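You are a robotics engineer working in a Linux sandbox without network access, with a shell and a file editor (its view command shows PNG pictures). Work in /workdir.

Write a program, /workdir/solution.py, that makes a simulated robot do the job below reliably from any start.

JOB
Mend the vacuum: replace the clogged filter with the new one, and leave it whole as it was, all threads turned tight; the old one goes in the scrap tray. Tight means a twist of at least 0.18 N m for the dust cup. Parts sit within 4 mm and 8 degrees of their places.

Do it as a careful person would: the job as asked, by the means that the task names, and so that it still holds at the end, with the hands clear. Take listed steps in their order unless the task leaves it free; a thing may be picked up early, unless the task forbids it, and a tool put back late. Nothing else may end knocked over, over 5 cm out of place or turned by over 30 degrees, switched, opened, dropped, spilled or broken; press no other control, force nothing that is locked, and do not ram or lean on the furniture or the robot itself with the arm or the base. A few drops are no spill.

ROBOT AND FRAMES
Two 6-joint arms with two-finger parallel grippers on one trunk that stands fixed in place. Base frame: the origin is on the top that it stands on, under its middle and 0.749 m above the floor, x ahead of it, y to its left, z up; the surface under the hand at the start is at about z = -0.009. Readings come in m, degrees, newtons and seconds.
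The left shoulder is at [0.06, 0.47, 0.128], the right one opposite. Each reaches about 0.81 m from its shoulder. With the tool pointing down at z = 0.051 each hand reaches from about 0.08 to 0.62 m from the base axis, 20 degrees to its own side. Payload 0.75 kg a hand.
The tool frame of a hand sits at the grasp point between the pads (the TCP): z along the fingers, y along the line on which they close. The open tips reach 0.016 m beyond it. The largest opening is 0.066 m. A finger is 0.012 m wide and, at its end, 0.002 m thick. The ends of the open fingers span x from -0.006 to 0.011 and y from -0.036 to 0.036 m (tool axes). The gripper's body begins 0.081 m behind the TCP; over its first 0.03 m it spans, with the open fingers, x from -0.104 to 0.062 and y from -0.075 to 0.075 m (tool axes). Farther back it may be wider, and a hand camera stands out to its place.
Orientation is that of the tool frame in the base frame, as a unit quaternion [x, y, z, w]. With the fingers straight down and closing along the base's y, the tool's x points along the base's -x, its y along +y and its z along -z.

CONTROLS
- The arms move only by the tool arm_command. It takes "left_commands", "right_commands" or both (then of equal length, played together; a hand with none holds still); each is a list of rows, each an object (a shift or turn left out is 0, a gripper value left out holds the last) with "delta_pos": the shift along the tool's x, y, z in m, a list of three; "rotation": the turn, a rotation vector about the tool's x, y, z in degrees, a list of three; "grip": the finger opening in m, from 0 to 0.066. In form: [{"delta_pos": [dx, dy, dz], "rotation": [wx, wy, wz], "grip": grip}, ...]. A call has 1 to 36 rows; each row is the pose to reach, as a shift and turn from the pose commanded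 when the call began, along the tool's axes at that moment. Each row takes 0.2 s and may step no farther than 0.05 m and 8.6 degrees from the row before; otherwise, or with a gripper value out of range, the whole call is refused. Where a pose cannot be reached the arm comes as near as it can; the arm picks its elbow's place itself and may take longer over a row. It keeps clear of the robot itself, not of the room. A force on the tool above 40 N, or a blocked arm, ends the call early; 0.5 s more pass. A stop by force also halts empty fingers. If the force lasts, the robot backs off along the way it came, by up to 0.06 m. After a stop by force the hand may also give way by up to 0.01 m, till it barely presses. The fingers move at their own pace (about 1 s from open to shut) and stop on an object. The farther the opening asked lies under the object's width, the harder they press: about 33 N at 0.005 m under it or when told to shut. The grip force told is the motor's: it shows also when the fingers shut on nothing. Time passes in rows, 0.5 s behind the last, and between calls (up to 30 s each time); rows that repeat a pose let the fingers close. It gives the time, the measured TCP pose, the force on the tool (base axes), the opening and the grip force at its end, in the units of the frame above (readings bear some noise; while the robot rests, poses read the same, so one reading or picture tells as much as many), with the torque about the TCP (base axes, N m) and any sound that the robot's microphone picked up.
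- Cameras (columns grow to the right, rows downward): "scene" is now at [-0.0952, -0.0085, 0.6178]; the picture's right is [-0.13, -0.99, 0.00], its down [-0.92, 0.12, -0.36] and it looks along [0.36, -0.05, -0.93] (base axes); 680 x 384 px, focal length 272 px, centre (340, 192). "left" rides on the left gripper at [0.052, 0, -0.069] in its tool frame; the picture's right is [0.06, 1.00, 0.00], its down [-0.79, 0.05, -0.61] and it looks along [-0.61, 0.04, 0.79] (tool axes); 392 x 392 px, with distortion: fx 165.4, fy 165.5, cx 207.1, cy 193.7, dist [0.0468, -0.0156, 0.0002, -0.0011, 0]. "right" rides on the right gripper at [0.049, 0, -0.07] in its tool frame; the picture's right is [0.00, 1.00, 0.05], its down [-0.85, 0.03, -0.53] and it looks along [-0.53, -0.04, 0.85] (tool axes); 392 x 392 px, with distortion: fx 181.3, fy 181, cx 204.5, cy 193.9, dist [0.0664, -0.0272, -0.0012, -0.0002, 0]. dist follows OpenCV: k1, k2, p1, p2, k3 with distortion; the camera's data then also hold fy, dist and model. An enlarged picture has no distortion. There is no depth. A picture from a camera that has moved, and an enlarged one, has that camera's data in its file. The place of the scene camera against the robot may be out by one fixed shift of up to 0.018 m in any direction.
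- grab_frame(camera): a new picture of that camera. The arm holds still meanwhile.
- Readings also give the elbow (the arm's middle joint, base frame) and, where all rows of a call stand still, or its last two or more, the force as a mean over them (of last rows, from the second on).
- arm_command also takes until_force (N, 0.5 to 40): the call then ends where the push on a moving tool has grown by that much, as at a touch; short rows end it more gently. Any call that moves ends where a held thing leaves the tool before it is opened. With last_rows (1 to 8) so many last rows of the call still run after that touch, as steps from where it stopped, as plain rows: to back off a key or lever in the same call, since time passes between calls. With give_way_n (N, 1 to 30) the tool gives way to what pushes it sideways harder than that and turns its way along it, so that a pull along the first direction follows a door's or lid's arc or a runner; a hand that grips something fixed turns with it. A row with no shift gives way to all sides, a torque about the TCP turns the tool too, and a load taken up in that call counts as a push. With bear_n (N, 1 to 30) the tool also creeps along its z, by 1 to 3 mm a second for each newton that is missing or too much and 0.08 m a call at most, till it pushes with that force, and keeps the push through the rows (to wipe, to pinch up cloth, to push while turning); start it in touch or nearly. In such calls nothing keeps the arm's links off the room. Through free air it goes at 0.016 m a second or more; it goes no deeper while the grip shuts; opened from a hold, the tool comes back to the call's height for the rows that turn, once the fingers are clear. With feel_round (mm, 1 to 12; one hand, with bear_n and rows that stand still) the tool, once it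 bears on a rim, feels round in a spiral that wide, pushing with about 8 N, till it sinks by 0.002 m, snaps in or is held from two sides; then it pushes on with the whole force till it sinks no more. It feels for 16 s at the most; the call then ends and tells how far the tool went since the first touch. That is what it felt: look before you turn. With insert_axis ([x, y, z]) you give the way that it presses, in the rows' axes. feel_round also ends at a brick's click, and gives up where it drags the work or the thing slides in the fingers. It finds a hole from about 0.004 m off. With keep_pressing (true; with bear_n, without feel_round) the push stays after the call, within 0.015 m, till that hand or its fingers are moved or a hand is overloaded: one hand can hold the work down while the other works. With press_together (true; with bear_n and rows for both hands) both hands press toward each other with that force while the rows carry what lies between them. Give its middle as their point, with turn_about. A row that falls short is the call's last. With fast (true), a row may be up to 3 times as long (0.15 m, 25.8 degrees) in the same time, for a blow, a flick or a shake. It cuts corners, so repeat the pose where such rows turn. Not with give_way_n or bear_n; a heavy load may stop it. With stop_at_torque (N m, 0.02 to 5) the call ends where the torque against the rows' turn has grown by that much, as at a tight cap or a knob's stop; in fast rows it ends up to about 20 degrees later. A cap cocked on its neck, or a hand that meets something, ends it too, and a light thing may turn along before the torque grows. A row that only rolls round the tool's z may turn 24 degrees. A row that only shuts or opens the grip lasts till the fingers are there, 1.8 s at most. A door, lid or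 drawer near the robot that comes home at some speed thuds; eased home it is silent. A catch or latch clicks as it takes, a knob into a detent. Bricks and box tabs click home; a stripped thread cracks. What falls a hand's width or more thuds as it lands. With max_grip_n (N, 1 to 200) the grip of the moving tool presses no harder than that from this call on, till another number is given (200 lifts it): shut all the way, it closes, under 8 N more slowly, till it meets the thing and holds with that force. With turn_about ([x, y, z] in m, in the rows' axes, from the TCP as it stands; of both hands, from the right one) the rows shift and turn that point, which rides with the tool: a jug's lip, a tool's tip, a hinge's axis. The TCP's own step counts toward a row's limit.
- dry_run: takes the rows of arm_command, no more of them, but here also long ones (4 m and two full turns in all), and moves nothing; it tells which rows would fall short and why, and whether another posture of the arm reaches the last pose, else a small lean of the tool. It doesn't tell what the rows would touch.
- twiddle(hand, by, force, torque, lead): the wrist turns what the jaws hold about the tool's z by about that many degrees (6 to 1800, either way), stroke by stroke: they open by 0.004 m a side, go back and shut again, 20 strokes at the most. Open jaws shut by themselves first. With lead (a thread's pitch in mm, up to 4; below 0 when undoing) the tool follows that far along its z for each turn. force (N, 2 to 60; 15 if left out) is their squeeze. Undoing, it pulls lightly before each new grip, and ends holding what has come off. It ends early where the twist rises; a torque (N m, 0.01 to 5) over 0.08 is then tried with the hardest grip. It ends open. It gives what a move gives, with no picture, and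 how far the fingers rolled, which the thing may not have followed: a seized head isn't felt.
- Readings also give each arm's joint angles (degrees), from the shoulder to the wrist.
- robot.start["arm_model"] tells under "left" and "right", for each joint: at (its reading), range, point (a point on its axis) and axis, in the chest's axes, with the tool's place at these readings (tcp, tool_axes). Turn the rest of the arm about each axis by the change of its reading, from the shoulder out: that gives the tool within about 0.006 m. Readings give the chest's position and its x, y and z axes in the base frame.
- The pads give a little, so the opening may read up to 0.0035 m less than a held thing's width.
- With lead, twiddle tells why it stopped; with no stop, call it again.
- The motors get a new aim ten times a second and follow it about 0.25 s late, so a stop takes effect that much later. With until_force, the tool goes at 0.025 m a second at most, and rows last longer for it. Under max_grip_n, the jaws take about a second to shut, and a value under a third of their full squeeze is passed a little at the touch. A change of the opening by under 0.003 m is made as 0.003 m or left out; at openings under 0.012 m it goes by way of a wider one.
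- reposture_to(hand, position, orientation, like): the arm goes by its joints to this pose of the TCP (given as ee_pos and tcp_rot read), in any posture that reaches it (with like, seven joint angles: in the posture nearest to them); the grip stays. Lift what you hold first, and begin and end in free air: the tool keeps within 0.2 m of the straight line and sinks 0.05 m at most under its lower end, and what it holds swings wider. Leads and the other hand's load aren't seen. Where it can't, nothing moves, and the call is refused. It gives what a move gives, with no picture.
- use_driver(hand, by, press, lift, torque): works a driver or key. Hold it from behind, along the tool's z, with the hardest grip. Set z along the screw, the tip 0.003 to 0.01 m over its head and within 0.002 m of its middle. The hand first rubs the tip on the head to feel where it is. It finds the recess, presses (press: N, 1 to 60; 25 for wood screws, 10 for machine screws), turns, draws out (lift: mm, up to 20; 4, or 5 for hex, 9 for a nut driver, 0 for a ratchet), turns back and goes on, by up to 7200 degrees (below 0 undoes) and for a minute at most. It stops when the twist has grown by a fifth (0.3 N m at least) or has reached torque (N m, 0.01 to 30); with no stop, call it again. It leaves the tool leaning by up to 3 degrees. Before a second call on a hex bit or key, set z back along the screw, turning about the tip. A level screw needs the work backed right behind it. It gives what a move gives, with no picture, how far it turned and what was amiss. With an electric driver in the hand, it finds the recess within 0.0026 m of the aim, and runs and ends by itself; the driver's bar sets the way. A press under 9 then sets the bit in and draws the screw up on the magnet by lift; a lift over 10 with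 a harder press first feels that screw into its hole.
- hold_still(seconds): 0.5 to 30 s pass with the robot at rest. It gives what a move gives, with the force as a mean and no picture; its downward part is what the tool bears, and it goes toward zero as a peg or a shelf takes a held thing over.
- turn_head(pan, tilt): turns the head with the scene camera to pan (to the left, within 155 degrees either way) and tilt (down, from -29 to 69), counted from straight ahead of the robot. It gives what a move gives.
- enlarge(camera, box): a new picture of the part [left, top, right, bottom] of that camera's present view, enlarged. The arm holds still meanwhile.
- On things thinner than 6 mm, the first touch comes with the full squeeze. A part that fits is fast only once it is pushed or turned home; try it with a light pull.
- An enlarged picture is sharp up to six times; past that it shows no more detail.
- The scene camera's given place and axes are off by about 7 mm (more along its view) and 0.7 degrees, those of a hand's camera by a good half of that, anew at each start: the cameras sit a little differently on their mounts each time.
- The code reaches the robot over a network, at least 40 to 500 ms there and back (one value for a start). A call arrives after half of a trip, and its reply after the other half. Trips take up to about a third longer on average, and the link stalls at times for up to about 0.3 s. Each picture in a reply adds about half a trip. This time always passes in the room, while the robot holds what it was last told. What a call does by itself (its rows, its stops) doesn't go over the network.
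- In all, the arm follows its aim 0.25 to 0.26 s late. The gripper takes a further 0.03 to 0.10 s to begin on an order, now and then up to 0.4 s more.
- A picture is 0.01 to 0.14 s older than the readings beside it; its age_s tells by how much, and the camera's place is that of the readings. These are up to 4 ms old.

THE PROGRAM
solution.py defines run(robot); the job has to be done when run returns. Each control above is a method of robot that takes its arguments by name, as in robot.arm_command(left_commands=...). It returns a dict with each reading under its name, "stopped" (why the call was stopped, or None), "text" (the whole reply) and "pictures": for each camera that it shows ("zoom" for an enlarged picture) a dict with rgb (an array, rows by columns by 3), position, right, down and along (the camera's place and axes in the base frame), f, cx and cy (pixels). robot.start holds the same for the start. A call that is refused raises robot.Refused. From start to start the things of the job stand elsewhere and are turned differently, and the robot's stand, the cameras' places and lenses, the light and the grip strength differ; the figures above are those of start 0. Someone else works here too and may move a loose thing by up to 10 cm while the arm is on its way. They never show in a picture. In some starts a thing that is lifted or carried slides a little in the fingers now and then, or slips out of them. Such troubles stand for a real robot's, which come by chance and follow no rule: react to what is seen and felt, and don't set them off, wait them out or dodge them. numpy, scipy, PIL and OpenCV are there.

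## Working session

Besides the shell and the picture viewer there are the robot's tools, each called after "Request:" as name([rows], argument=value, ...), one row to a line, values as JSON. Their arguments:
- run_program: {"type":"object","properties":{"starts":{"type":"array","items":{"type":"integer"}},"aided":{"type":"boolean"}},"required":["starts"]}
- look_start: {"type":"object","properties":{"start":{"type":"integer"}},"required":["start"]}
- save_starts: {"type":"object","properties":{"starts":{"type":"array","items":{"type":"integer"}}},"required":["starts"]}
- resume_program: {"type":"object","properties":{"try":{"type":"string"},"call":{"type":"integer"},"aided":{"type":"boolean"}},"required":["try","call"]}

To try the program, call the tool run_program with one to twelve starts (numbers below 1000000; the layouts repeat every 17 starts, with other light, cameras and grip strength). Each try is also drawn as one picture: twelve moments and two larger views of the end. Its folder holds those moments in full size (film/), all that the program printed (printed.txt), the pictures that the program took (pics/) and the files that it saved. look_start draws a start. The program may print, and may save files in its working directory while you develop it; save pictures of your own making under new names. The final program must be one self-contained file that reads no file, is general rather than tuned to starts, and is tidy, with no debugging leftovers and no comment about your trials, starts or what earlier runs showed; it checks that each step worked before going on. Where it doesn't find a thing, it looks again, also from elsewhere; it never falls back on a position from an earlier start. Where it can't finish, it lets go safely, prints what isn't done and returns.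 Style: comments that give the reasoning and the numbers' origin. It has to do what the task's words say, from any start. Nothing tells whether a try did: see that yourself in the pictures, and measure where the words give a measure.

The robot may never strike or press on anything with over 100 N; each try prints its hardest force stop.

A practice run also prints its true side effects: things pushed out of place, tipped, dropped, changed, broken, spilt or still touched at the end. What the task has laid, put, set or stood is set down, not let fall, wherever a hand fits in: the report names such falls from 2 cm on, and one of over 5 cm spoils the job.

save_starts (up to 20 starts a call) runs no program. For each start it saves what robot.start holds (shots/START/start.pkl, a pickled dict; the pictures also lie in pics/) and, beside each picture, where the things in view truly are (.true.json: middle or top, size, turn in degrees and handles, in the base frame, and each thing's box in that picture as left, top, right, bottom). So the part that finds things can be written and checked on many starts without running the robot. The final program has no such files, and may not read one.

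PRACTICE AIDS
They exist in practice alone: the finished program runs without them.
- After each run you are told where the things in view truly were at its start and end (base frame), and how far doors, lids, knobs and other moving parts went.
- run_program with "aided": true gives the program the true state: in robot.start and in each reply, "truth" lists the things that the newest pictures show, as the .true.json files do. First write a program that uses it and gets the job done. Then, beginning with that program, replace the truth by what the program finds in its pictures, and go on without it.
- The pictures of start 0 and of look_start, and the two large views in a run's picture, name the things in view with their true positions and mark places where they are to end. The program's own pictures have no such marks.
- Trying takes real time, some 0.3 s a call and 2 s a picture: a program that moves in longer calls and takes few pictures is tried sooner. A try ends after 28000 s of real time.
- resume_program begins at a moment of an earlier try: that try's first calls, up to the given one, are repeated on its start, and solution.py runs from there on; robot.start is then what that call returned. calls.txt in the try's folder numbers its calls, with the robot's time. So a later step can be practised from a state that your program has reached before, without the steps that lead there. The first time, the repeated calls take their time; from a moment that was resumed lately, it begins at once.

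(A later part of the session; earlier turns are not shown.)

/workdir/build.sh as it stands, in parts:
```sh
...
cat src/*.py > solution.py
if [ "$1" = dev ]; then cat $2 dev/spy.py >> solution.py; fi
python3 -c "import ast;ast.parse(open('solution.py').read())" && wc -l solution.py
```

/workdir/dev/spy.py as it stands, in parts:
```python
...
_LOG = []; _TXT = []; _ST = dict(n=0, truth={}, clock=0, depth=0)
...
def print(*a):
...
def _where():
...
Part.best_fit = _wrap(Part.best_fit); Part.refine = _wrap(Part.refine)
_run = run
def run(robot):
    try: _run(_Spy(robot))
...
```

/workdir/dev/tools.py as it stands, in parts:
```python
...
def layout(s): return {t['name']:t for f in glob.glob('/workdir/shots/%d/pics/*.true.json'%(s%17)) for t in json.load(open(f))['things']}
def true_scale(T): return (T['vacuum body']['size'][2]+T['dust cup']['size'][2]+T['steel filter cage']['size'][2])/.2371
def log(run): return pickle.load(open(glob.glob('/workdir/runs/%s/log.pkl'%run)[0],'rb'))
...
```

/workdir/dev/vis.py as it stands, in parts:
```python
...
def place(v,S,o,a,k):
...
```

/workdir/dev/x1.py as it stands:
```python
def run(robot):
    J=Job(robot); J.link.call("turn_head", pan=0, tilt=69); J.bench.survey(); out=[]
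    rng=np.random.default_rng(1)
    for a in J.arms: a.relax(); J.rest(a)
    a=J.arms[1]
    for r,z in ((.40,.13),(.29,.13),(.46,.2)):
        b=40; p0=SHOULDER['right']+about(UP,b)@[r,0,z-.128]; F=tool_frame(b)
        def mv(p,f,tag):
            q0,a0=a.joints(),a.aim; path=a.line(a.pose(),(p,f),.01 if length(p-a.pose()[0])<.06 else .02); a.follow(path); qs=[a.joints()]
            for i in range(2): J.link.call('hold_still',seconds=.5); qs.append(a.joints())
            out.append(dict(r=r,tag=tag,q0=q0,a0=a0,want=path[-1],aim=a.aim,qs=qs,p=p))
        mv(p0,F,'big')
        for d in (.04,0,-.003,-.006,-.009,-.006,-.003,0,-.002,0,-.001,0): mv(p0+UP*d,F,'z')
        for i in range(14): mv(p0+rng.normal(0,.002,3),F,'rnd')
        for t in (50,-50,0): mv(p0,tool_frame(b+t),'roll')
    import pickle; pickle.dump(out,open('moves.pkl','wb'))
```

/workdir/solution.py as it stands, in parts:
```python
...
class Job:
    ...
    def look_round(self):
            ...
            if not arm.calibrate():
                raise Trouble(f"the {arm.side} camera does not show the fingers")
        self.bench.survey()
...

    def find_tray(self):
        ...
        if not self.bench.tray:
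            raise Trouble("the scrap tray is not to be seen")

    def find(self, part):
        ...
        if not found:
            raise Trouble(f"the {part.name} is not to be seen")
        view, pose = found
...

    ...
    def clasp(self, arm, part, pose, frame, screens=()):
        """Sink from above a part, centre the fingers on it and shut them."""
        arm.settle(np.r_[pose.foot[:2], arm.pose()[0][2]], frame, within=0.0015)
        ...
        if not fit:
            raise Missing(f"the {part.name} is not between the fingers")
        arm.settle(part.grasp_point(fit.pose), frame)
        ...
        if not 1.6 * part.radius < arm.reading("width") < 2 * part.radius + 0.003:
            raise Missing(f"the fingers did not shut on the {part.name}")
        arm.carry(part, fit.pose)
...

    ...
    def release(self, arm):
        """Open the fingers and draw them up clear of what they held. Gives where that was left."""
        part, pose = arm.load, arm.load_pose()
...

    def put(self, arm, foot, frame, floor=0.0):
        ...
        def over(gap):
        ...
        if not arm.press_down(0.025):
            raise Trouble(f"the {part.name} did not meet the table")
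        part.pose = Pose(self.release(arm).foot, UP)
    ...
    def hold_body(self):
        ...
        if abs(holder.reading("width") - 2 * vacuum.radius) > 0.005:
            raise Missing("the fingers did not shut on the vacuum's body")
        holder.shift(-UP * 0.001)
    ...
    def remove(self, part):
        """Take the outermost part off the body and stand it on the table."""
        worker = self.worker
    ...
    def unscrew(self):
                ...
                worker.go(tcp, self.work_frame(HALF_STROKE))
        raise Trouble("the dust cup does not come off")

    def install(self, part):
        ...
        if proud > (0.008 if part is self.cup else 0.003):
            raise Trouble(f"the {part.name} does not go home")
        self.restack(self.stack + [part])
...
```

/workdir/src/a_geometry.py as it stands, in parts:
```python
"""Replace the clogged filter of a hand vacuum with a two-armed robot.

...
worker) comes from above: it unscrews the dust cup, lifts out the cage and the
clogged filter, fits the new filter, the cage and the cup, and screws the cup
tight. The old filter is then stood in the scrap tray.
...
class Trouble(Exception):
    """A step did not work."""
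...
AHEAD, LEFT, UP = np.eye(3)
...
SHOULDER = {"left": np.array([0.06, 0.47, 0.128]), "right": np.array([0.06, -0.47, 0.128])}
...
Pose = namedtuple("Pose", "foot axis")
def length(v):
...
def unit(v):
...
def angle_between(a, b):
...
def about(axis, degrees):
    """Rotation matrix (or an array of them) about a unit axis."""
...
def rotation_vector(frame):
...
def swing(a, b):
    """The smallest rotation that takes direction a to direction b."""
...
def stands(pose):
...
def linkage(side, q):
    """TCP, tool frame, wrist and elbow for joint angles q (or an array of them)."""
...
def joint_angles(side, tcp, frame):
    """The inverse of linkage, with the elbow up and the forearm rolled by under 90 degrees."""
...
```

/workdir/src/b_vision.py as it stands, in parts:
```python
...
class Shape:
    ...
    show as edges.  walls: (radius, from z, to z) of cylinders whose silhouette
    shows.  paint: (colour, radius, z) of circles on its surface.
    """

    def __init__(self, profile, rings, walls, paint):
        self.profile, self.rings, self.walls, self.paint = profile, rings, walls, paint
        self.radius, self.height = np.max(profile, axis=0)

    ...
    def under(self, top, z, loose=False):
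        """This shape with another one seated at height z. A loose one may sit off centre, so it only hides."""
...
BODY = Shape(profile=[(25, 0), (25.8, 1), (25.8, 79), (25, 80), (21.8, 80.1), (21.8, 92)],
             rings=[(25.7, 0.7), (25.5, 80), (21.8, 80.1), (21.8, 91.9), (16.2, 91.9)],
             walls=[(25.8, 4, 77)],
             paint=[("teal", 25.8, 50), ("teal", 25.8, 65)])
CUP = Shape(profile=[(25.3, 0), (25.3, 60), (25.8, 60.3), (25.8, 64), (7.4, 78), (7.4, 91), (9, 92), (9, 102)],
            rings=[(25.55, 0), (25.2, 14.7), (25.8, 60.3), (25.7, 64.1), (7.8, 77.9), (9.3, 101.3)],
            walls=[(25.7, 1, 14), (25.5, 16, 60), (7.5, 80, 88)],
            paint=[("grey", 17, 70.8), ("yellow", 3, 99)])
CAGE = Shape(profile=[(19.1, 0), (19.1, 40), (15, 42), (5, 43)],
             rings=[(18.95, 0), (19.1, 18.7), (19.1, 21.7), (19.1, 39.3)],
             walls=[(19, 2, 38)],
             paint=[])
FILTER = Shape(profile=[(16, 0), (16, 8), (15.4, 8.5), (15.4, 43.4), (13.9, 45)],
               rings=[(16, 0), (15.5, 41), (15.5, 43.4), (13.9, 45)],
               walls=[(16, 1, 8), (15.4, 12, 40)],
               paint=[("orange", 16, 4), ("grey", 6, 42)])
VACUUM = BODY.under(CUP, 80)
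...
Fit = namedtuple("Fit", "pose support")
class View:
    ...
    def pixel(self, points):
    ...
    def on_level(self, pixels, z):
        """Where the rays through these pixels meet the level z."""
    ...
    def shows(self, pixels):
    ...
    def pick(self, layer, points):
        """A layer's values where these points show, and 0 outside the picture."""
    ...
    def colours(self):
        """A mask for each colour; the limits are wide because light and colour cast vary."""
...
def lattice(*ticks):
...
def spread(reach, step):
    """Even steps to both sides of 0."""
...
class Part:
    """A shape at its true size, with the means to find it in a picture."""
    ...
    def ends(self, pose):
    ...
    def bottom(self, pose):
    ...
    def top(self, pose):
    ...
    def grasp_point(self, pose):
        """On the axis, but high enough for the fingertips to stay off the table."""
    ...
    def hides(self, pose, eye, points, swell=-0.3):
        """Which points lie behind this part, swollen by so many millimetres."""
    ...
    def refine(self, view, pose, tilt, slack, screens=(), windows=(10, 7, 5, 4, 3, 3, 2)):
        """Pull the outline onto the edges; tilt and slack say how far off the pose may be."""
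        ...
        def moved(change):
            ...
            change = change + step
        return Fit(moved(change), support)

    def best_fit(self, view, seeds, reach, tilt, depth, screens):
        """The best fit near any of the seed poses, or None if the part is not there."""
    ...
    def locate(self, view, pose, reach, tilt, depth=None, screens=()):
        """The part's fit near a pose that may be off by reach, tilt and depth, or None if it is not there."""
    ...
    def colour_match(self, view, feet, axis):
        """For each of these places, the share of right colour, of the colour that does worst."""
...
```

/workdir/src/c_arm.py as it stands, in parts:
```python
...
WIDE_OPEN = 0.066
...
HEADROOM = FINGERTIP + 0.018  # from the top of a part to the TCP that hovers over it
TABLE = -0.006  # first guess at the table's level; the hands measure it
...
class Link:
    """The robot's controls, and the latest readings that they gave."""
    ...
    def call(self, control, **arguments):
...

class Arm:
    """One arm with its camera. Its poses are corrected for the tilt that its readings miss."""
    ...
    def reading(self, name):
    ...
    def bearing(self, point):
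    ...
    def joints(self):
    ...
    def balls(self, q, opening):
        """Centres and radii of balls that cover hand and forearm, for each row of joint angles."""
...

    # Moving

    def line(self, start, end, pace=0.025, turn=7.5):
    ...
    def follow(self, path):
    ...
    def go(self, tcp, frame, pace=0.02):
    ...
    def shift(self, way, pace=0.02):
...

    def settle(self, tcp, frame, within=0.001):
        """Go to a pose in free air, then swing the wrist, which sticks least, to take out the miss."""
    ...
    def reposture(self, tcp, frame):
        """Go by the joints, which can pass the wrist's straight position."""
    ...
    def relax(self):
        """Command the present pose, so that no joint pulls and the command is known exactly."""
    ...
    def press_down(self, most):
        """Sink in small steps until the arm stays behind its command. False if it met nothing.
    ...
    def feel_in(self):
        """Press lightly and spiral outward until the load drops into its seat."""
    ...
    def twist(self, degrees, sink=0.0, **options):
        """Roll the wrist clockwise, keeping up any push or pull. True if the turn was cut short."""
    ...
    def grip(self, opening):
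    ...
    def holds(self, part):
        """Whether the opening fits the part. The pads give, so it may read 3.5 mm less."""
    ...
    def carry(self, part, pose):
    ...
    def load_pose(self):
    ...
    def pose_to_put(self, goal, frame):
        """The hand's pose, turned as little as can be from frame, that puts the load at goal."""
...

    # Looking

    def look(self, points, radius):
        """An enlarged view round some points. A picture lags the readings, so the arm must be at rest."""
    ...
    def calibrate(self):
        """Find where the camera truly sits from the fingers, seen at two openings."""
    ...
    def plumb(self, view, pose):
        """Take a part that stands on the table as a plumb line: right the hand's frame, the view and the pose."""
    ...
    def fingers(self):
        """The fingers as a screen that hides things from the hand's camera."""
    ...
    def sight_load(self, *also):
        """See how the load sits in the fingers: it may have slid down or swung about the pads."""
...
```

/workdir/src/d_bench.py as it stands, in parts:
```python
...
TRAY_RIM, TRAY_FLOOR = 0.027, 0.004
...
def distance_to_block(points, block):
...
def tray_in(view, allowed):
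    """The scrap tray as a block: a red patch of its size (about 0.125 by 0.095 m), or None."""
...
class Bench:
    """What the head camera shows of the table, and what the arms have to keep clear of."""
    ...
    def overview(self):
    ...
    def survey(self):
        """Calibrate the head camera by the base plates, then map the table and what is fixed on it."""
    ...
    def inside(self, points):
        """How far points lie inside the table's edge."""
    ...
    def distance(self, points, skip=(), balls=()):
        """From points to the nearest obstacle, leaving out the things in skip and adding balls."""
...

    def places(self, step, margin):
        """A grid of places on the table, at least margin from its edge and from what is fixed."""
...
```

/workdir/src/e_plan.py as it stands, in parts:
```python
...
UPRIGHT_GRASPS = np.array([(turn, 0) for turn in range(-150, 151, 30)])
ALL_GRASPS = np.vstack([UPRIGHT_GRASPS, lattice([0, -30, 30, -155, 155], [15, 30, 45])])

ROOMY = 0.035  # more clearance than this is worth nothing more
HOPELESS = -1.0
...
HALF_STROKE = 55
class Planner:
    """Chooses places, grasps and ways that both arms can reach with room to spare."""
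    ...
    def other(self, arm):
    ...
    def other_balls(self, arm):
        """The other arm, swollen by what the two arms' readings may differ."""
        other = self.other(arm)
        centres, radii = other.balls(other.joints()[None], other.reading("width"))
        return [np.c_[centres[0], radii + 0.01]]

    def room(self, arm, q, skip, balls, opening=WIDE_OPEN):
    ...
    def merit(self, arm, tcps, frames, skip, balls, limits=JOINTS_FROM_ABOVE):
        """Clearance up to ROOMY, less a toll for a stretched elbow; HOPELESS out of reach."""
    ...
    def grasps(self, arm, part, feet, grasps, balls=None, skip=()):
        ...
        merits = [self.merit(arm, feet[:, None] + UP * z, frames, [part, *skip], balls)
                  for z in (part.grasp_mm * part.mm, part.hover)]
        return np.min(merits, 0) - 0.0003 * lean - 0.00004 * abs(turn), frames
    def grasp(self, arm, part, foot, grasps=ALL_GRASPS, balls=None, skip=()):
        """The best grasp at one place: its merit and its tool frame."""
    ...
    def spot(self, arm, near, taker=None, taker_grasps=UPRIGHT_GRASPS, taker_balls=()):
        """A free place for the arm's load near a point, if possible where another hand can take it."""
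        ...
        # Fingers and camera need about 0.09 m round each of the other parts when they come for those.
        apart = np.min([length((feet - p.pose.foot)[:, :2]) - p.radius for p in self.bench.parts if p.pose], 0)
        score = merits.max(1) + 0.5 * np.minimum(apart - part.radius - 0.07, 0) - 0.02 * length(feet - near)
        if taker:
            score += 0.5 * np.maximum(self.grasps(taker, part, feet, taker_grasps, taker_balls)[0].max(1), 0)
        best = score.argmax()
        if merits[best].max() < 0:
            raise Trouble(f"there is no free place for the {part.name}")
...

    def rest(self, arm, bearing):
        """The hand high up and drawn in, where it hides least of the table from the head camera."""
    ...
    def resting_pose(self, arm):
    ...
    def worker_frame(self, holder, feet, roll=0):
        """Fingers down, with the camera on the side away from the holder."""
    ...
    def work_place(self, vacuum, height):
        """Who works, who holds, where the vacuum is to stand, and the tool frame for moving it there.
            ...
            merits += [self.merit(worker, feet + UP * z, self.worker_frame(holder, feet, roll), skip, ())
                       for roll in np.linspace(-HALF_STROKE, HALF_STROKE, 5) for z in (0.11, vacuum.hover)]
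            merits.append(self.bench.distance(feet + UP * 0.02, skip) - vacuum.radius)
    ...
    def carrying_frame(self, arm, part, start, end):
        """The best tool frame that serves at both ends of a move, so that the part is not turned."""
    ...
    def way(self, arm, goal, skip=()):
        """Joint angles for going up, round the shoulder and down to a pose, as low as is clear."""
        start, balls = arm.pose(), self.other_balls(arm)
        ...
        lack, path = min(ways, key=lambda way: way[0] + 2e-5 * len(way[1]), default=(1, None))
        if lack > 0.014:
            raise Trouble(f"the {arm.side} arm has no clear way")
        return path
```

View /tmp/a.png

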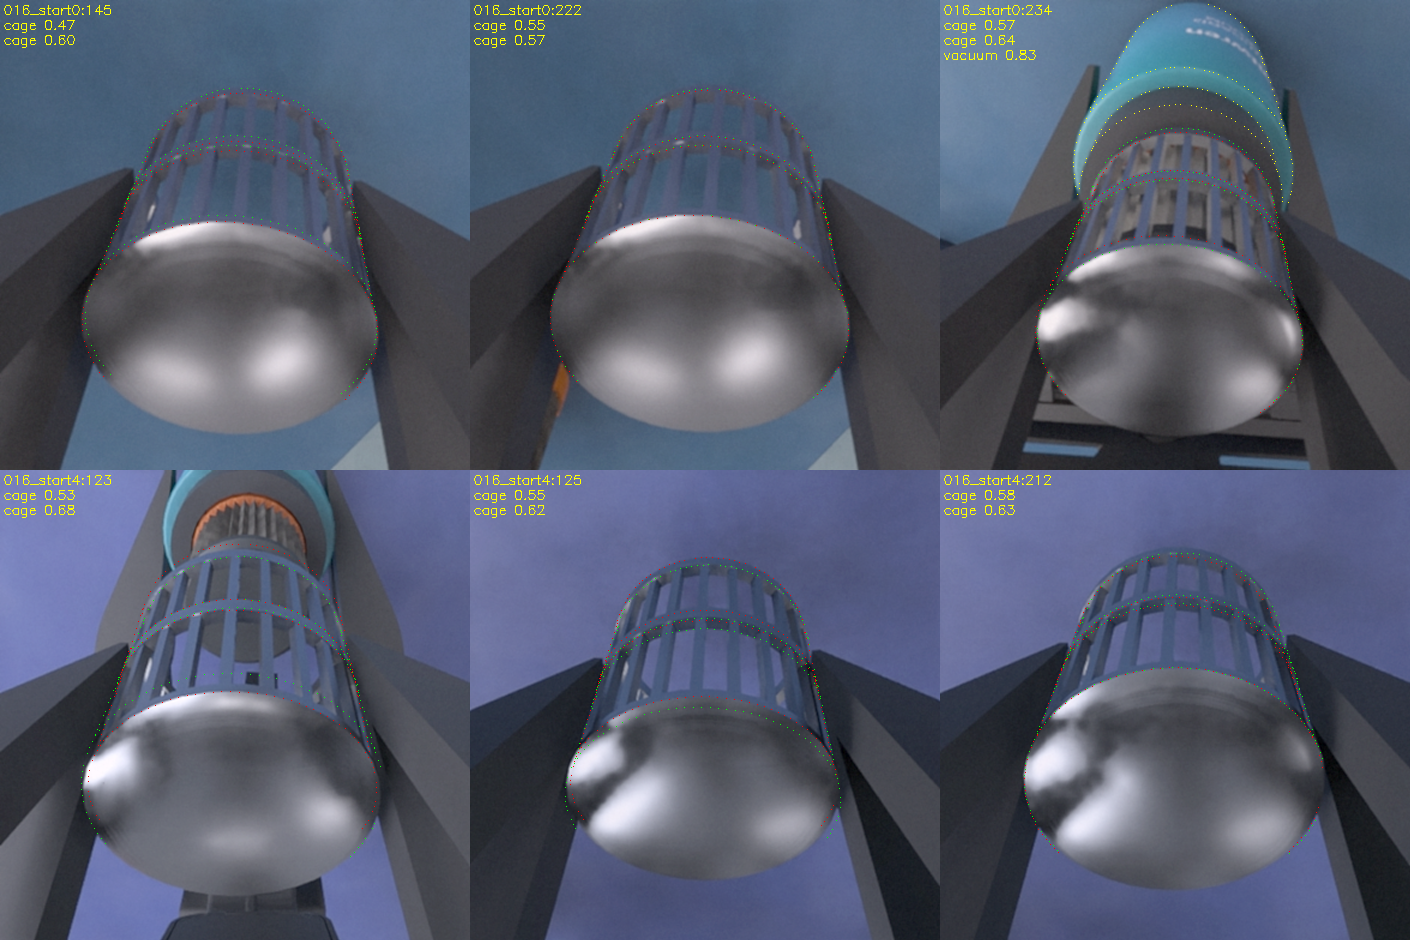

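```bash
cd /workdir && cat > dev/ed.py <<'E'
def sub(f,a,b):
    f='/workdir/'+f; s=open(f).read(); assert s.count(a)==1,(f,a,s.count(a)); open(f,'w').write(s.replace(a,b))
def block(f,a,b,new):
    """replace from the start of a up to the start of b (None: the end)"""
    f='/workdir/'+f; s=open(f).read(); assert s.count(a)==1,(f,a,s.count(a)); i=s.index(a); j=len(s) if b is None else s.index(b,i+1); open(f,'w').write(s[:i]+new+s[j:])
E
python3 - <<'E'
exec(open('dev/ed.py').read())
f='src/b_vision.py'
sub(f,'''    shows.  paint: (colour, radius, z) of circles on its surface.
    """

    def __init__(self, profile, rings, walls, paint):
        self.profile, self.rings, self.walls, self.paint = profile, rings, walls, paint
''','''    shows.  paint: (colour, radius, z) of circles on its surface.  contrast: how
    well its edges show, compared with those of a matt thing.
    """

    def __init__(self, profile, rings, walls, paint, contrast=1.0):
        self.profile, self.rings, self.walls, self.paint, self.contrast = profile, rings, walls, paint, contrast
''')
sub(f,'''             paint=[])''','''             paint=[("grey", 8, 42)],
             contrast=0.85)''')
sub(f,"return Fit(moved(change), support)","return Fit(moved(change), support / self.shape.contrast)")

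f='src/e_plan.py'
s=open(f).read().replace('part.hover','part.height + HEADROOM').replace('vacuum.hover','vacuum.height + HEADROOM'); open(f,'w').write(s)
block(f,'''        best = score.argmax()
''','    def rest(self','''        for best in np.argsort(-score)[:60:4]:
            foot, frame = feet[best], frames[best, merits[best].argmax()]
            if merits[best].max() > 0 and self.way(arm, arm.pose_over(foot, frame, CARRY_GAP)) is not None:
                return foot, frame
        raise Trouble(f"there is no free place for the {part.name}")

''')
sub(f,'''ROOMY = 0.035''','''CARRY_GAP = 0.02  # under a part that is carried over the table
ROOMY = 0.035''')
sub(f,'''        if lack > 0.014:
            raise Trouble(f"the {arm.side} arm has no clear way")
        return path
''','''        return path if lack < 0.014 else None
''')
sub(f,'''down to a pose, as low as is clear."""''','''down to a pose, as low as is clear, or None."""''')
sub(f,'''        apart = np.min([length((feet - p.pose.foot)[:, :2]) - p.radius for p in self.bench.parts if p.pose], 0)
''','''        others = [length((feet - p.grasp_point(p.pose))[:, :2]) - p.radius for p in self.bench.parts if p.pose]
        apart = np.min(others, 0, initial=1)
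''')
f='src/c_arm.py'
sub(f,'''    # Looking
''','''    def pose_over(self, place, frame, gap):
        """The hand's pose over a place that leaves a gap under the load, which is to stand or to lie."""
        axis = frame @ self.hold.axis
        frame = swing(axis, UP if axis[2] > 0.7 else unit(axis * [1, 1, 0])) @ frame
        drop = self.load.bottom(Pose(frame @ self.hold.foot, frame @ self.hold.axis))
        return np.r_[place[:2], self.table + gap - drop], frame

    # Looking
''')
sub(f,'''    def settle(self''','''    def rise(self, level):
        """Go straight up to a level, or as near to it as the arm reaches."""
        tcp, frame = self.pose()
        tcps = tcp + UP * np.arange(0, level - tcp[2], 0.01)[:, None]
        q = joint_angles(self.side, tcps, frame)
        tcps = tcps[(q[:, 2] > 45) & (q[:, 4] < 122)]
        if len(tcps) > 1:
            self.go(tcps[-1], frame, pace=0.01)

    def settle(self''')
f='src/d_bench.py'
block(f,'    def places(self',None,'''    def places(self, step, margin, skip=()):
        """A grid of places on the table, at least margin from its edge and from what is fixed."""
        grid = lattice(np.arange(-0.3, 0.8, step), spread(0.8, step), [TABLE])
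        grid = grid[self.inside(grid) > margin]
        return grid[self.distance(grid, [*self.parts, *skip]) > margin]

    def hints(self, part, view, near, arms):
        """Places where something of the part's size stands out from the table, the likeliest first."""
        feet = self.places(0.004, 0.006, ["tray"])
        middles = feet + UP * min(part.height / 2, 0.05)
        circle = about(UP, np.arange(0, 360, 30))[..., 0] * part.radius
        inner, outer = (view.pick(view.oddness, middles[:, None] + size * circle).mean(1) for size in (0.5, 2.2))
        merits = inner - outer + part.colour_match(view, feet, UP)
        feet, middles, merits = (values[merits > 0.15] for values in (feet, middles, merits))
        merits /= 1 + (length(feet - near) / 0.4) ** 2
        # Known things and the arms stand out too, so what lies in line with them comes last.
        sight = middles[:, None] + (view.eye - middles)[:, None] * np.linspace(-0.04, 0.7, 36)[:, None]
        merits[self.distance(sight, [part, "tray"], arms).min(1, initial=1) < 0.008] *= 0.3
        for _ in range(6):
            if merits.any():
                foot = feet[merits.argmax()]
                merits[length(feet - foot) < 0.035] = 0
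                yield foot

    def find(self, part, view, look, tilt, near, arms):
        """Check the hints of a part in a view by a close look at each. Gives that close view and the pose, or None."""
        for foot in self.hints(part, view, near, arms):
            close = look(part.ends(Pose(foot, UP)), part.radius + 0.025)
            fit = part.locate(close, Pose(foot, UP), 0.025, tilt, depth=0.08 * length(foot - close.eye))
            if (fit and fit.support > 0.6 and part.colour_match(close, fit.pose.foot[None], fit.pose.axis)[0] > 0.3
                    and self.distance(close.on_level(close.pixel(fit.pose.foot), TABLE) + UP * 0.01, [part, "tray"]) > 0):
                return close, fit.pose
        return None


''')
E
cat > src/f_job.py <<'E'
# ---------------------------------------------------------------- the job

NECK_MM = 92  # the top of the body
TIGHT_MM, LOOSE_MM = 80, 84  # the cup's foot when screwed home, and when resting on the thread's start
PITCH = 0.003  # from how far the cup rises in a turn
# The job asks for 0.18 N m. The wrist's friction and the noise add up to 0.1 N m to the reading.
TIGHT_READING = 0.33


class Job:
    """The repair. Each step starts from empty hands and the present state of things, so it can be tried again."""

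    def __init__(self, robot):
        self.link = Link(robot)
        self.arms = [Arm(self.link, side) for side in SHOULDER]
        self.bench = Bench(self.link)
        self.plan = Planner(self.bench, self.arms)
        self.vacuum = Part("vacuum", VACUUM, grasp_mm=128)
        self.body = Part("body", BODY, grasp_mm=66)
        self.cup = Part("dust cup", CUP, grasp_mm=48, seat_mm=TIGHT_MM)
        self.cage = Part("cage", CAGE, grasp_mm=28, seat_mm=NECK_MM)
        self.old = Part("clogged filter", FILTER, grasp_mm=31, seat_mm=84)
        self.new = Part("new filter", FILTER, grasp_mm=31, seat_mm=84)
        self.bench.parts = [self.vacuum, self.cup, self.cage, self.old, self.new]
        self.stack = [self.old, self.cage, self.cup]  # what sits on the body, the innermost first
        self.worker, self.holder = self.arms
        self.holding = False  # whether the holder is down at the body
        self.place = None  # where the vacuum is worked on
        self.home = None  # where it stood before it was carried there
        self.work_tilt = None  # the worker's tilt over that place
        self.last_seen = np.array([0.2, 0, TABLE])  # round where a lost part is looked for first

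    def restack(self, stack):
        self.stack = stack
        self.vacuum.shape = BODY
        for part in stack[-1:]:
            self.vacuum.shape = BODY.under(part.shape, part.seat_mm, loose=part is not self.cup)

    # Finding things

    def look_round(self):
        self.link.call("turn_head", pan=0, tilt=69)
        self.bench.survey()
        for arm in self.arms:
            arm.relax()
            self.rest(arm)
            if not arm.calibrate():
                raise Trouble(f"the {arm.side} camera does not show the fingers")
        self.bench.survey()
        self.find_tray()
        view, pose = self.search(self.vacuum)[1:]
        scale = (TABLE - view.eye[2]) / (pose.foot[2] - view.eye[2])
        for part in (self.body, *self.bench.parts):
            part.scale *= scale
        self.find(self.vacuum)
        self.find(self.new)

    def find_tray(self):
        self.bench.tray = tray_in(self.bench.overview(), lambda middle: self.bench.inside(middle) > 0)
        if not self.bench.tray:
            raise Trouble("the scrap tray is not to be seen")

    def clear_view(self):
        self.let_go()
        for arm in self.arms:
            self.rest(arm)

    def search(self, part):
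        """Look for a part with the head, then with each hand. Gives the hand that saw it, if any, the view and the pose."""
        self.clear_view()
        arms = [arm.bulk() for arm in self.arms]
        found = self.bench.find(part, self.bench.overview(), self.bench.look, 1, self.last_seen, arms)
        if found:
            return None, *found
        for turn in (0, -50, 50):
            for arm in sorted(self.arms, key=lambda arm: length(self.last_seen - SHOULDER[arm.side])):
                tcp, frame = self.plan.rest(arm, arm.bearing(self.last_seen) + turn)
                if self.plan.merit(arm, tcp[None], frame, (), ())[0] > 0.01:
                    self.travel(arm, tcp, frame)
                    found = self.bench.find(part, arm.look([tcp], 1), arm.look, 6, self.last_seen, ())
                    if found:
                        return arm, *found
                    self.rest(arm)
        raise Trouble(f"the {part.name} is not to be seen")

    def find(self, part):
        if not part.pose:
            arm, view, pose = self.search(part)
            part.pose = arm.plumb(view, pose) if arm else Pose(view.on_level(view.pixel(pose.foot), TABLE), UP)
        self.last_seen = part.pose.foot

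    # Taking and putting down

    def travel(self, arm, tcp, frame):
        path = self.plan.way(arm, (tcp, frame))
        if path is None:
            raise Trouble(f"the {arm.side} arm has no clear way")
        arm.follow(path)

    def rest(self, arm):
        tcp, frame = self.plan.resting_pose(arm)
        if length(tcp - arm.pose()[0]) > 0.02:
            self.travel(arm, tcp, frame)

    def hover(self, arm, part, frame):
        """Bring the open hand right over a part on the table, by its own camera."""
        self.last_seen = part.pose.foot
        self.travel(arm, over(part, part.pose) + UP * 0.01, frame)
        for reach in (0.03, 0.006, 0.006):
            view = arm.sight(part, reach)
            tcp = over(part, part.pose)
            if length((tcp - arm.pose()[0])[:2]) < 0.003 and length(rotation_vector(frame.T @ arm.pose()[1])) < 1.5:
                break
            arm.go(tcp, frame)
        return view

    def clasp(self, arm, part, pose, frame, screens=()):
        """Sink from above a part, centre the fingers on it and shut them."""
        arm.settle(np.r_[part.grasp_point(pose)[:2], arm.pose()[0][2]], frame, within=0.0015)
        arm.go(part.grasp_point(pose), frame, pace=0.012)
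        view = arm.look([pose.foot, arm.pose()[0]], part.radius + 0.012)
        fit = part.locate(view, pose, 0.004, 0.5, depth=0.002, screens=[*arm.fingers(), *screens])
        if not fit:
            raise Trouble(f"the {part.name} is not between the fingers")
        arm.settle(part.grasp_point(fit.pose), frame)
        arm.grip(0)
        if not arm.holds(part):
            raise Trouble(f"the fingers did not shut on the {part.name}")
        arm.carry(part, fit.pose)
        # The pads have centred the part between them and squared it.
        arm.hold = Pose(arm.hold.foot * [1, 0, 1], unit(arm.hold.axis * [1, 0, 1]))
        part.pose = None

    def take(self, arm, part, frame):
        self.hover(arm, part, frame)
        self.clasp(arm, part, part.pose, frame)
        grasped = arm.hold
        arm.shift(UP * CARRY_GAP, pace=0.008)
        arm.sight_load()
        if length(arm.hold.foot - grasped.foot) > 0.012:
            raise Trouble(f"the {part.name} has slid in the fingers")

    def release(self, arm):
        """Open the fingers and draw them up clear of what they held. Gives where that was left."""
        part, pose = arm.load, arm.load_pose()
        arm.load = None
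        arm.grip(min(2 * part.radius + 0.016, WIDE_OPEN))
        arm.go(np.r_[arm.pose()[0][:2], part.top(pose) + HEADROOM], arm.pose()[1], pace=0.012)
        if arm.reading("width") < WIDE_OPEN - 0.003:
            arm.grip(WIDE_OPEN)
        return pose

    def bring(self, arm, tcp, frame, *also):
        """Carry the load to a pose and see that it still hangs as it did. Gives the view of it."""
        before = arm.hold
        self.travel(arm, tcp, frame)
        view = arm.sight_load(*also)
        if angle_between(before.axis, arm.hold.axis) > 12:
            raise Trouble(f"the {arm.load.name} has swung in the fingers")
        return view

    def set_down(self, arm, place, frame, floor=0.0):
        """Lower the load until it is borne, let it go and see that it stays."""
        part = arm.load
        arm.go(*arm.pose_over(place, frame, floor + 0.008), pace=0.008)
        if not arm.press_down(0.03):
            raise Trouble(f"the {part.name} did not meet the table")
        pose = self.release(arm)
        part.pose = Pose(pose.foot, UP) if stands(pose) else pose
        self.last_seen = pose.foot
        arm.sight(part, 0.008)
        arm.table -= floor

    def put(self, arm, place, frame):
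        self.bring(arm, *arm.pose_over(place, frame, CARRY_GAP))
        self.set_down(arm, place, frame)

    def stage(self, part, taker, grasps, balls=()):
        """Have a part standing where a hand can take it with one of these grasps, clear of these balls."""
        for _ in range(3):
            self.find(part)
            foot = part.pose.foot
            if self.plan.grasp(taker, part, foot, grasps, balls)[0] > 0.01:
                return
            self.let_go()
            _, frame, arm = max(((*self.plan.grasp(arm, part, foot, balls=()), arm) for arm in self.arms),
                                key=lambda choice: choice[0] + 0.01 * (choice[2] is taker))
            self.rest(self.plan.other(arm))
            self.take(arm, part, frame)
            self.put(arm, *self.plan.spot(arm, foot, taker, grasps, balls))
            self.rest(self.plan.other(taker))

    # The holder

    def holder_height(self):
        return max(0.056, TIGHT_MM * self.vacuum.mm - 0.018)

    def holder_poses(self):
        return self.plan.holder_poses(self.holder, self.vacuum.pose.foot, self.holder_height())

    def set_up(self):
        """Share out the hands, and stand the vacuum where both can work on it."""
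        vacuum = self.vacuum
        self.find(vacuum)
        if self.place is not None and length((vacuum.pose.foot - self.place)[:2]) < 0.03:
            return
        self.clear_view()
        self.worker, self.holder, foot, frame = self.plan.work_place(vacuum, self.holder_height())
        if frame is not None:
            self.hover(self.worker, vacuum, frame)
            self.home = vacuum.pose.foot if self.home is None else self.home
            self.take(self.worker, vacuum, frame)
            self.put(self.worker, foot, frame)
        self.place = vacuum.pose.foot
        frame, stations = self.holder_poses()
        centres, radii = self.holder.balls(joint_angles(self.holder.side, np.array(stations), frame), WIDE_OPEN)
        self.plan.reserved = [np.c_[row, radii] for row in centres]

    def get_ready(self):
        self.set_up()
        self.stage(self.new, self.worker, UPRIGHT_GRASPS, self.plan.reserved)

    def hold_body(self):
        if self.holding:
            return
        self.set_up()
        holder, vacuum = self.holder, self.vacuum
        level = vacuum.pose.foot[2]
        self.rest(self.worker)
        self.travel(holder, *self.plan.rest(holder, holder.bearing(vacuum.pose.foot)))
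        frame, (hold, off, high) = self.holder_poses()
        holder.reposture(high, frame)
        self.holding = True
        holder.go((high + off) / 2, frame)
        holder.doubt = 6.0
        for share, reach in ((0, 0.03), (0.5, 0.008), (0.93, 0.005)):
            holder.sight(vacuum, reach)
            frame, (hold, off, high) = self.holder_poses()
            holder.settle(off + share * (hold - off), frame, within=0.002)
        holder.settle(hold, frame)
        holder.grip(0)
        if not holder.holds(vacuum):
            raise Trouble("the fingers did not shut on the vacuum's body")
        holder.shift(-UP * 0.001)
        vacuum.pose = Pose(np.r_[vacuum.pose.foot[:2], level], UP)

    def let_go(self):
        if not self.holding:
            return
        holder = self.holder
        self.rest(self.worker)
        holder.shift(UP * 0.0005)
        tcp, frame = holder.pose()
        holder.grip(WIDE_OPEN)
        _, (_, off, high) = self.plan.holder_poses(holder, tcp, 0)
        holder.go(off, frame, pace=0.012)
        holder.go(high, frame)
        holder.tilt, holder.doubt, holder.table = np.eye(3), 6.0, TABLE
        holder.reposture(*self.plan.rest(holder, holder.bearing(tcp)))
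        self.holding = False

    # Work on the body

    def work_frame(self, roll=0):
        return self.plan.worker_frame(self.holder, self.vacuum.pose.foot, roll)

    def on_body(self, mm, gap=0.0):
        return Pose(self.vacuum.pose.foot + UP * (mm * self.vacuum.mm + gap), UP)

    def inspect(self):
        """Look down on the held body with the empty worker hand."""
        self.hold_body()
        self.hover(self.worker, self.vacuum, self.work_frame())
        self.work_tilt = self.worker.tilt

    def outermost(self):
        """The pose of the outermost part on the body, seen from over it, or None if it is not there."""
        part, worker = self.stack[-1], self.worker
        seeds = [self.on_body(part.seat_mm, gap) for gap in (0, 0.004, 0.008, 0.012)]
        view = worker.look(part.ends(seeds[1]), part.radius + 0.012)
        fit = part.best_fit(view, seeds, 0.003, 2, 0, [*worker.fingers(), (self.body, self.vacuum.pose)])
        return fit.pose if fit and fit.support > 0.55 else None

    def grasp_outermost(self):
        part = self.stack[-1]
        self.inspect()
        pose = self.outermost()
        if not pose:
            raise Trouble(f"the {part.name} is not to be seen on the body")
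        self.clasp(self.worker, part, pose, self.work_frame(), [(self.body, self.vacuum.pose)])

    def proud(self, part, pose):
        """How far a part stands above its seat."""
        return pose.foot[2] - self.on_body(part.seat_mm).foot[2]

    def remove(self, part):
        """Take the outermost part off the body and stand it on the table."""
        worker = self.worker
        if part not in self.stack:
            return self.find(part)
        self.grasp_outermost()
        if part is self.cup:
            self.unscrew()
        worker.shift(UP * 0.012, pace=0.004)
        self.restack(self.stack[:-1])
        worker.go(*worker.pose_to_put(self.on_body(self.vacuum.shape.height, 0.025), worker.pose()[1]), pace=0.01)
        worker.sight_load()
        taker = self.scrapper()[:2] if part is self.old else ()
        self.put(worker, *self.plan.spot(worker, self.vacuum.pose.foot, *taker))

    def regrip(self, tcp, roll):
        worker = self.worker
        worker.load = None
        worker.grip(WIDE_OPEN)
        worker.settle(tcp, self.work_frame(roll))
        worker.grip(0)
        worker.load = self.cup

    def unscrew(self):
        """Turn the cup off stroke by stroke, pulling lightly: pressed on the thread's start, it jams backward."""
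        worker, cup = self.worker, self.cup
        tcp, rise = worker.pose()[0], PITCH * 2 * HALF_STROKE / 360
        for _ in range(9):
            # The thread has about 1.2 turns, so the cup should be free after five strokes.
            if cup.seat_mm >= LOOSE_MM:
                before = worker.pose()[0][2] - self.holder.pose()[0][2]
                worker.shift(UP * 0.008)
                if worker.pose()[0][2] - self.holder.pose()[0][2] > before + 0.004:
                    return
                worker.go(tcp, worker.pose()[1])
            self.regrip(tcp, -HALF_STROKE)
            worker.shift(UP * 0.0005)
            tcp = tcp + UP * rise
            worker.go(np.r_[tcp[:2], worker.pose()[0][2] + rise], self.work_frame(HALF_STROKE))
            cup.seat_mm = min(cup.seat_mm + 1000 * rise, LOOSE_MM)
            self.restack(self.stack)
        raise Trouble("the dust cup does not come off")

    def insert(self, part):
        """Carry the worker's load over the body, aim it there and press it into its seat."""
        worker, vacuum = self.worker, self.vacuum
        worker.tilt = self.work_tilt
        view = self.bring(worker, *worker.pose_to_put(self.on_body(vacuum.shape.height, 0.03), self.work_frame()),
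                          vacuum.pose.foot)
        for mm, gap, tilt, within in ((vacuum.shape.height, 0.008, 1, 0.001), (NECK_MM, 0.006, 0.05, 0.001),
                                      (NECK_MM, 0.003, 0.05, 0.0005)):
            view = view or worker.sight_load(vacuum.pose.foot)
            fit = vacuum.refine(view, vacuum.pose, tilt, 0.002, [*worker.fingers(), (part, worker.load_pose())])
            if fit.support > 0.6:
                vacuum.pose = worker.plumb(view, fit.pose)
            worker.settle(*worker.pose_to_put(self.on_body(mm, gap), self.work_frame()), within)
            view = None
        worker.press_down(0.02)
        print("proud", part.name, self.proud(part, worker.load_pose()))
        if self.proud(part, worker.load_pose()) > 0.003:
            worker.feel_in()
            print("felt", self.proud(part, worker.load_pose()))
        if self.proud(part, worker.load_pose()) > 0.004:
            raise Trouble(f"the {part.name} does not go home")

    def install(self, part):
        """Take a part from the table, seat it on the body and see that it sits there."""
        worker = self.worker
        if part not in self.stack:
            self.stage(part, worker, UPRIGHT_GRASPS, self.plan.reserved)
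            self.inspect()
            self.take(worker, part, self.plan.grasp(worker, part, part.pose.foot, UPRIGHT_GRASPS)[1])
            self.insert(part)
            self.restack(self.stack + [part])
            self.release(worker)
        self.inspect()
        pose = self.outermost()
        print("sits", pose and (pose.foot - self.on_body(part.seat_mm).foot, angle_between(pose.axis, UP)))
        if not pose or self.proud(part, pose) > 0.004:
            self.remove(part)
            raise Trouble(f"the {part.name} does not sit right")

    def tighten(self):
        worker, cup = self.worker, self.cup
        self.grasp_outermost()
        tcp, turned, stroke = worker.pose()[0], 0, 2 * HALF_STROKE - 15
        for _ in range(10):
            self.regrip(tcp - UP * min(PITCH * turned / 360, 0.004), HALF_STROKE)
            worker.shift(-UP * 0.0015)
            before = worker.joints()[5]
            stopped = worker.twist(stroke, PITCH * stroke / 360, stop_at_torque=0.15)
            turned += worker.joints()[5] - before
            if stopped and self.top_up():
                break
        else:
            raise Trouble("the dust cup does not get tight")
        self.release(worker)
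        cup.seat_mm = TIGHT_MM
        self.restack(self.stack)
        self.inspect()
        pose = self.outermost()
        print("turned", turned, pose and self.proud(cup, pose))

    def top_up(self):
        """Turn on in small steps until two readings in a row say tight."""
        worker, torques = self.worker, [0]
        while len(torques) < 9 and min(torques[-2:]) < TIGHT_READING:
            worker.twist(1.5 if torques[-1] > TIGHT_READING else 3)
            torques.append(worker.reading("torque")[2])
        print("top up", torques)
        worker.relax()
        return min(torques[-2:]) >= TIGHT_READING

    # Clearing up

    def scrapper(self):
        """The arm that best reaches into the scrap tray, the grasps with which it does, and their frames there."""
        foot = self.bench.tray.middle + UP * TRAY_FLOOR
        merits, frames, arm = max(((*self.plan.grasps(arm, self.old, foot[None], ALL_GRASPS, (), ["tray"]), arm)
                                   for arm in self.arms), key=lambda choice: choice[0].max())
        good = merits[0] > max(merits.max() - 0.012, -0.03)
        if not good.any():
            raise Trouble("no hand reaches the scrap tray")
        return arm, ALL_GRASPS[good], frames[0, good]

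    def scrap(self):
        part = self.old
        self.clear_view()
        self.find_tray()
        self.find(part)
        if distance_to_block(part.grasp_point(part.pose) * [1, 1, 0], self.bench.tray) <= 0:
            return
        arm, grasps, frames = self.scrapper()
        self.stage(part, arm, grasps)
        merits, takes = self.plan.grasps(arm, part, part.pose.foot[None], grasps)
        self.take(arm, part, takes[0, merits.argmax()])
        middle, frame = self.bench.tray.middle, frames[merits.argmax()]
        self.bring(arm, *arm.pose_over(middle, frame, TRAY_RIM + CARRY_GAP))
        ring = middle + about(UP, np.arange(0, 360, 5))[..., 0] * 0.025
        view = arm.look(ring, 0.01)
        ring = ring[~part.hides(arm.load_pose(), view.eye, ring, 2) & ~arm.hides(arm.pose(), view.eye, ring, 2)]
        print("red", len(ring), view.pick(view.colours["red"], ring).mean())
        if view.pick(view.colours["red"], ring).sum() < 0.9 * len(ring):
            self.bench.tray = self.bench.tray._replace(margin=0.1)
            raise Trouble("the scrap tray is not where it was")
        self.set_down(arm, middle, frame, TRAY_FLOOR)

    def tidy(self):
        self.clear_view()
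        self.find(self.vacuum)
        if self.home is not None and length((self.vacuum.pose.foot - self.home)[:2]) > 0.02:
            frame = self.plan.carrying_frame(self.worker, self.vacuum, self.vacuum.pose.foot, self.home)[1]
            self.take(self.worker, self.vacuum, frame)
            self.put(self.worker, self.home, frame)
            self.clear_view()

    # The whole

    def recover(self):
        """After a mishap: free the hands, stand down what they carry, and draw them back."""
        for arm in self.arms:
            if self.holding and arm is self.holder:
                continue
            arm.relax()
            if arm.load and not arm.holds(arm.load):
                self.last_seen = arm.pose()[0] * [1, 1, 0]
            if arm.load in self.stack or (arm.load and not arm.holds(arm.load)):
                arm.load = None
            if arm.load:
                arm.sight_load()
                self.put(arm, *self.plan.spot(arm, arm.pose()[0]))
            else:
                arm.grip(WIDE_OPEN)
                arm.rise(0.24)
        self.clear_view()

    def attempt(self, step, *arguments):
        for count in range(6):
            try:
                if count:
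                    self.recover()
                step(*arguments)
                return True
            except Trouble as trouble:
                print(f"Trouble: {trouble}.")
        return False

    def run(self):
        steps = [("find the things", self.look_round), ("get the work place ready", self.get_ready)]
        steps += [(f"take the {part.name} off", self.remove, part) for part in (self.cup, self.cage, self.old)]
        steps += [(f"fit the {part.name}", self.install, part) for part in (self.new, self.cage, self.cup)]
        steps += [("turn the dust cup tight", self.tighten), ("put the clogged filter in the scrap tray", self.scrap),
                  ("leave the vacuum in its place", self.tidy)]
        while steps and self.attempt(*steps[0][1:]):
            steps.pop(0)
        if steps:
            self.attempt(self.recover)
            print("Not done: " + "; ".join(step[0] for step in steps) + ".")


def run(robot):
    Job(robot).run()
E
python3 - <<'E'
exec(open('/workdir/dev/ed.py').read())
f='src/c_arm.py'
sub(f,'''    # Moving
''','''    def bulk(self):
        """Balls (x, y, z, radius) that cover the whole arm as it stands."""
        q = self.joints()
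        centres, radii = self.balls(q[None], self.reading("width"))
        upper_arm = np.linspace(SHOULDER[self.side], linkage(self.side, q)[3], 8)
        return np.vstack([np.c_[centres[0], radii], np.c_[upper_arm, np.full(8, 0.04)]])

    # Moving
''')
sub(f,'''class Arm:''','''def over(part, pose):
    """Where the TCP hovers over a part."""
    return np.r_[part.grasp_point(pose)[:2], part.top(pose) + HEADROOM]


class Arm:''')
sub('src/e_plan.py','''        other = self.other(arm)
        centres, radii = other.balls(other.joints()[None], other.reading("width"))
        return [np.c_[centres[0], radii + 0.01]]
''','''        return [self.other(arm).bulk() + [0, 0, 0, 0.01]]
''')
sub('dev/spy.py','_run = run\n','''import io as _io
class _P(_pk.Pickler):
    def reducer_override(s, o):
        if isinstance(o, type) and globals().get(o.__name__) is o and o.__module__ == Job.__module__: return eval, (o.__name__,)
        if isinstance(o, _Spy): return type(None), ()
        if isinstance(o, View): return View, (o.picture, o.eye, o.axes)
        return NotImplemented
_JOB = []; _ji = Job.__init__
def _jinit(self, robot): _ji(self, robot); _JOB[:] = [self]
Job.__init__ = _jinit
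def _snap(why):
    try:
        b = _io.BytesIO(); _P(b).dump(_JOB[0]); _LOG.append(dict(kind='snap', n=_ST['n'], why=why, job=b.getvalue()))
    except Exception as e: _TXT.append('snap failed %r' % e)
def _tinit(self, msg): Exception.__init__(self, msg); _TXT.append('## RAISED in ' + _where()); _snap(msg)
Trouble.__init__ = _tinit
_att = Job.attempt
def _attempt(self, step, *a): _snap('step %s %s' % (step.__name__, [x.name for x in a])); return _att(self, step, *a)
Job.attempt = _attempt
_run = run
''')
E
cat >> dev/tools.py <<'E'
def snaps(run): return [(e['n'],e['why'],e['job']) for e in log(run) if e['kind']=='snap']
def thaw(run,n): return pickle.loads([j for m,w,j in snaps(run) if m==n][0])
E
./build.sh dev
```

```text
1803 solution.py
```

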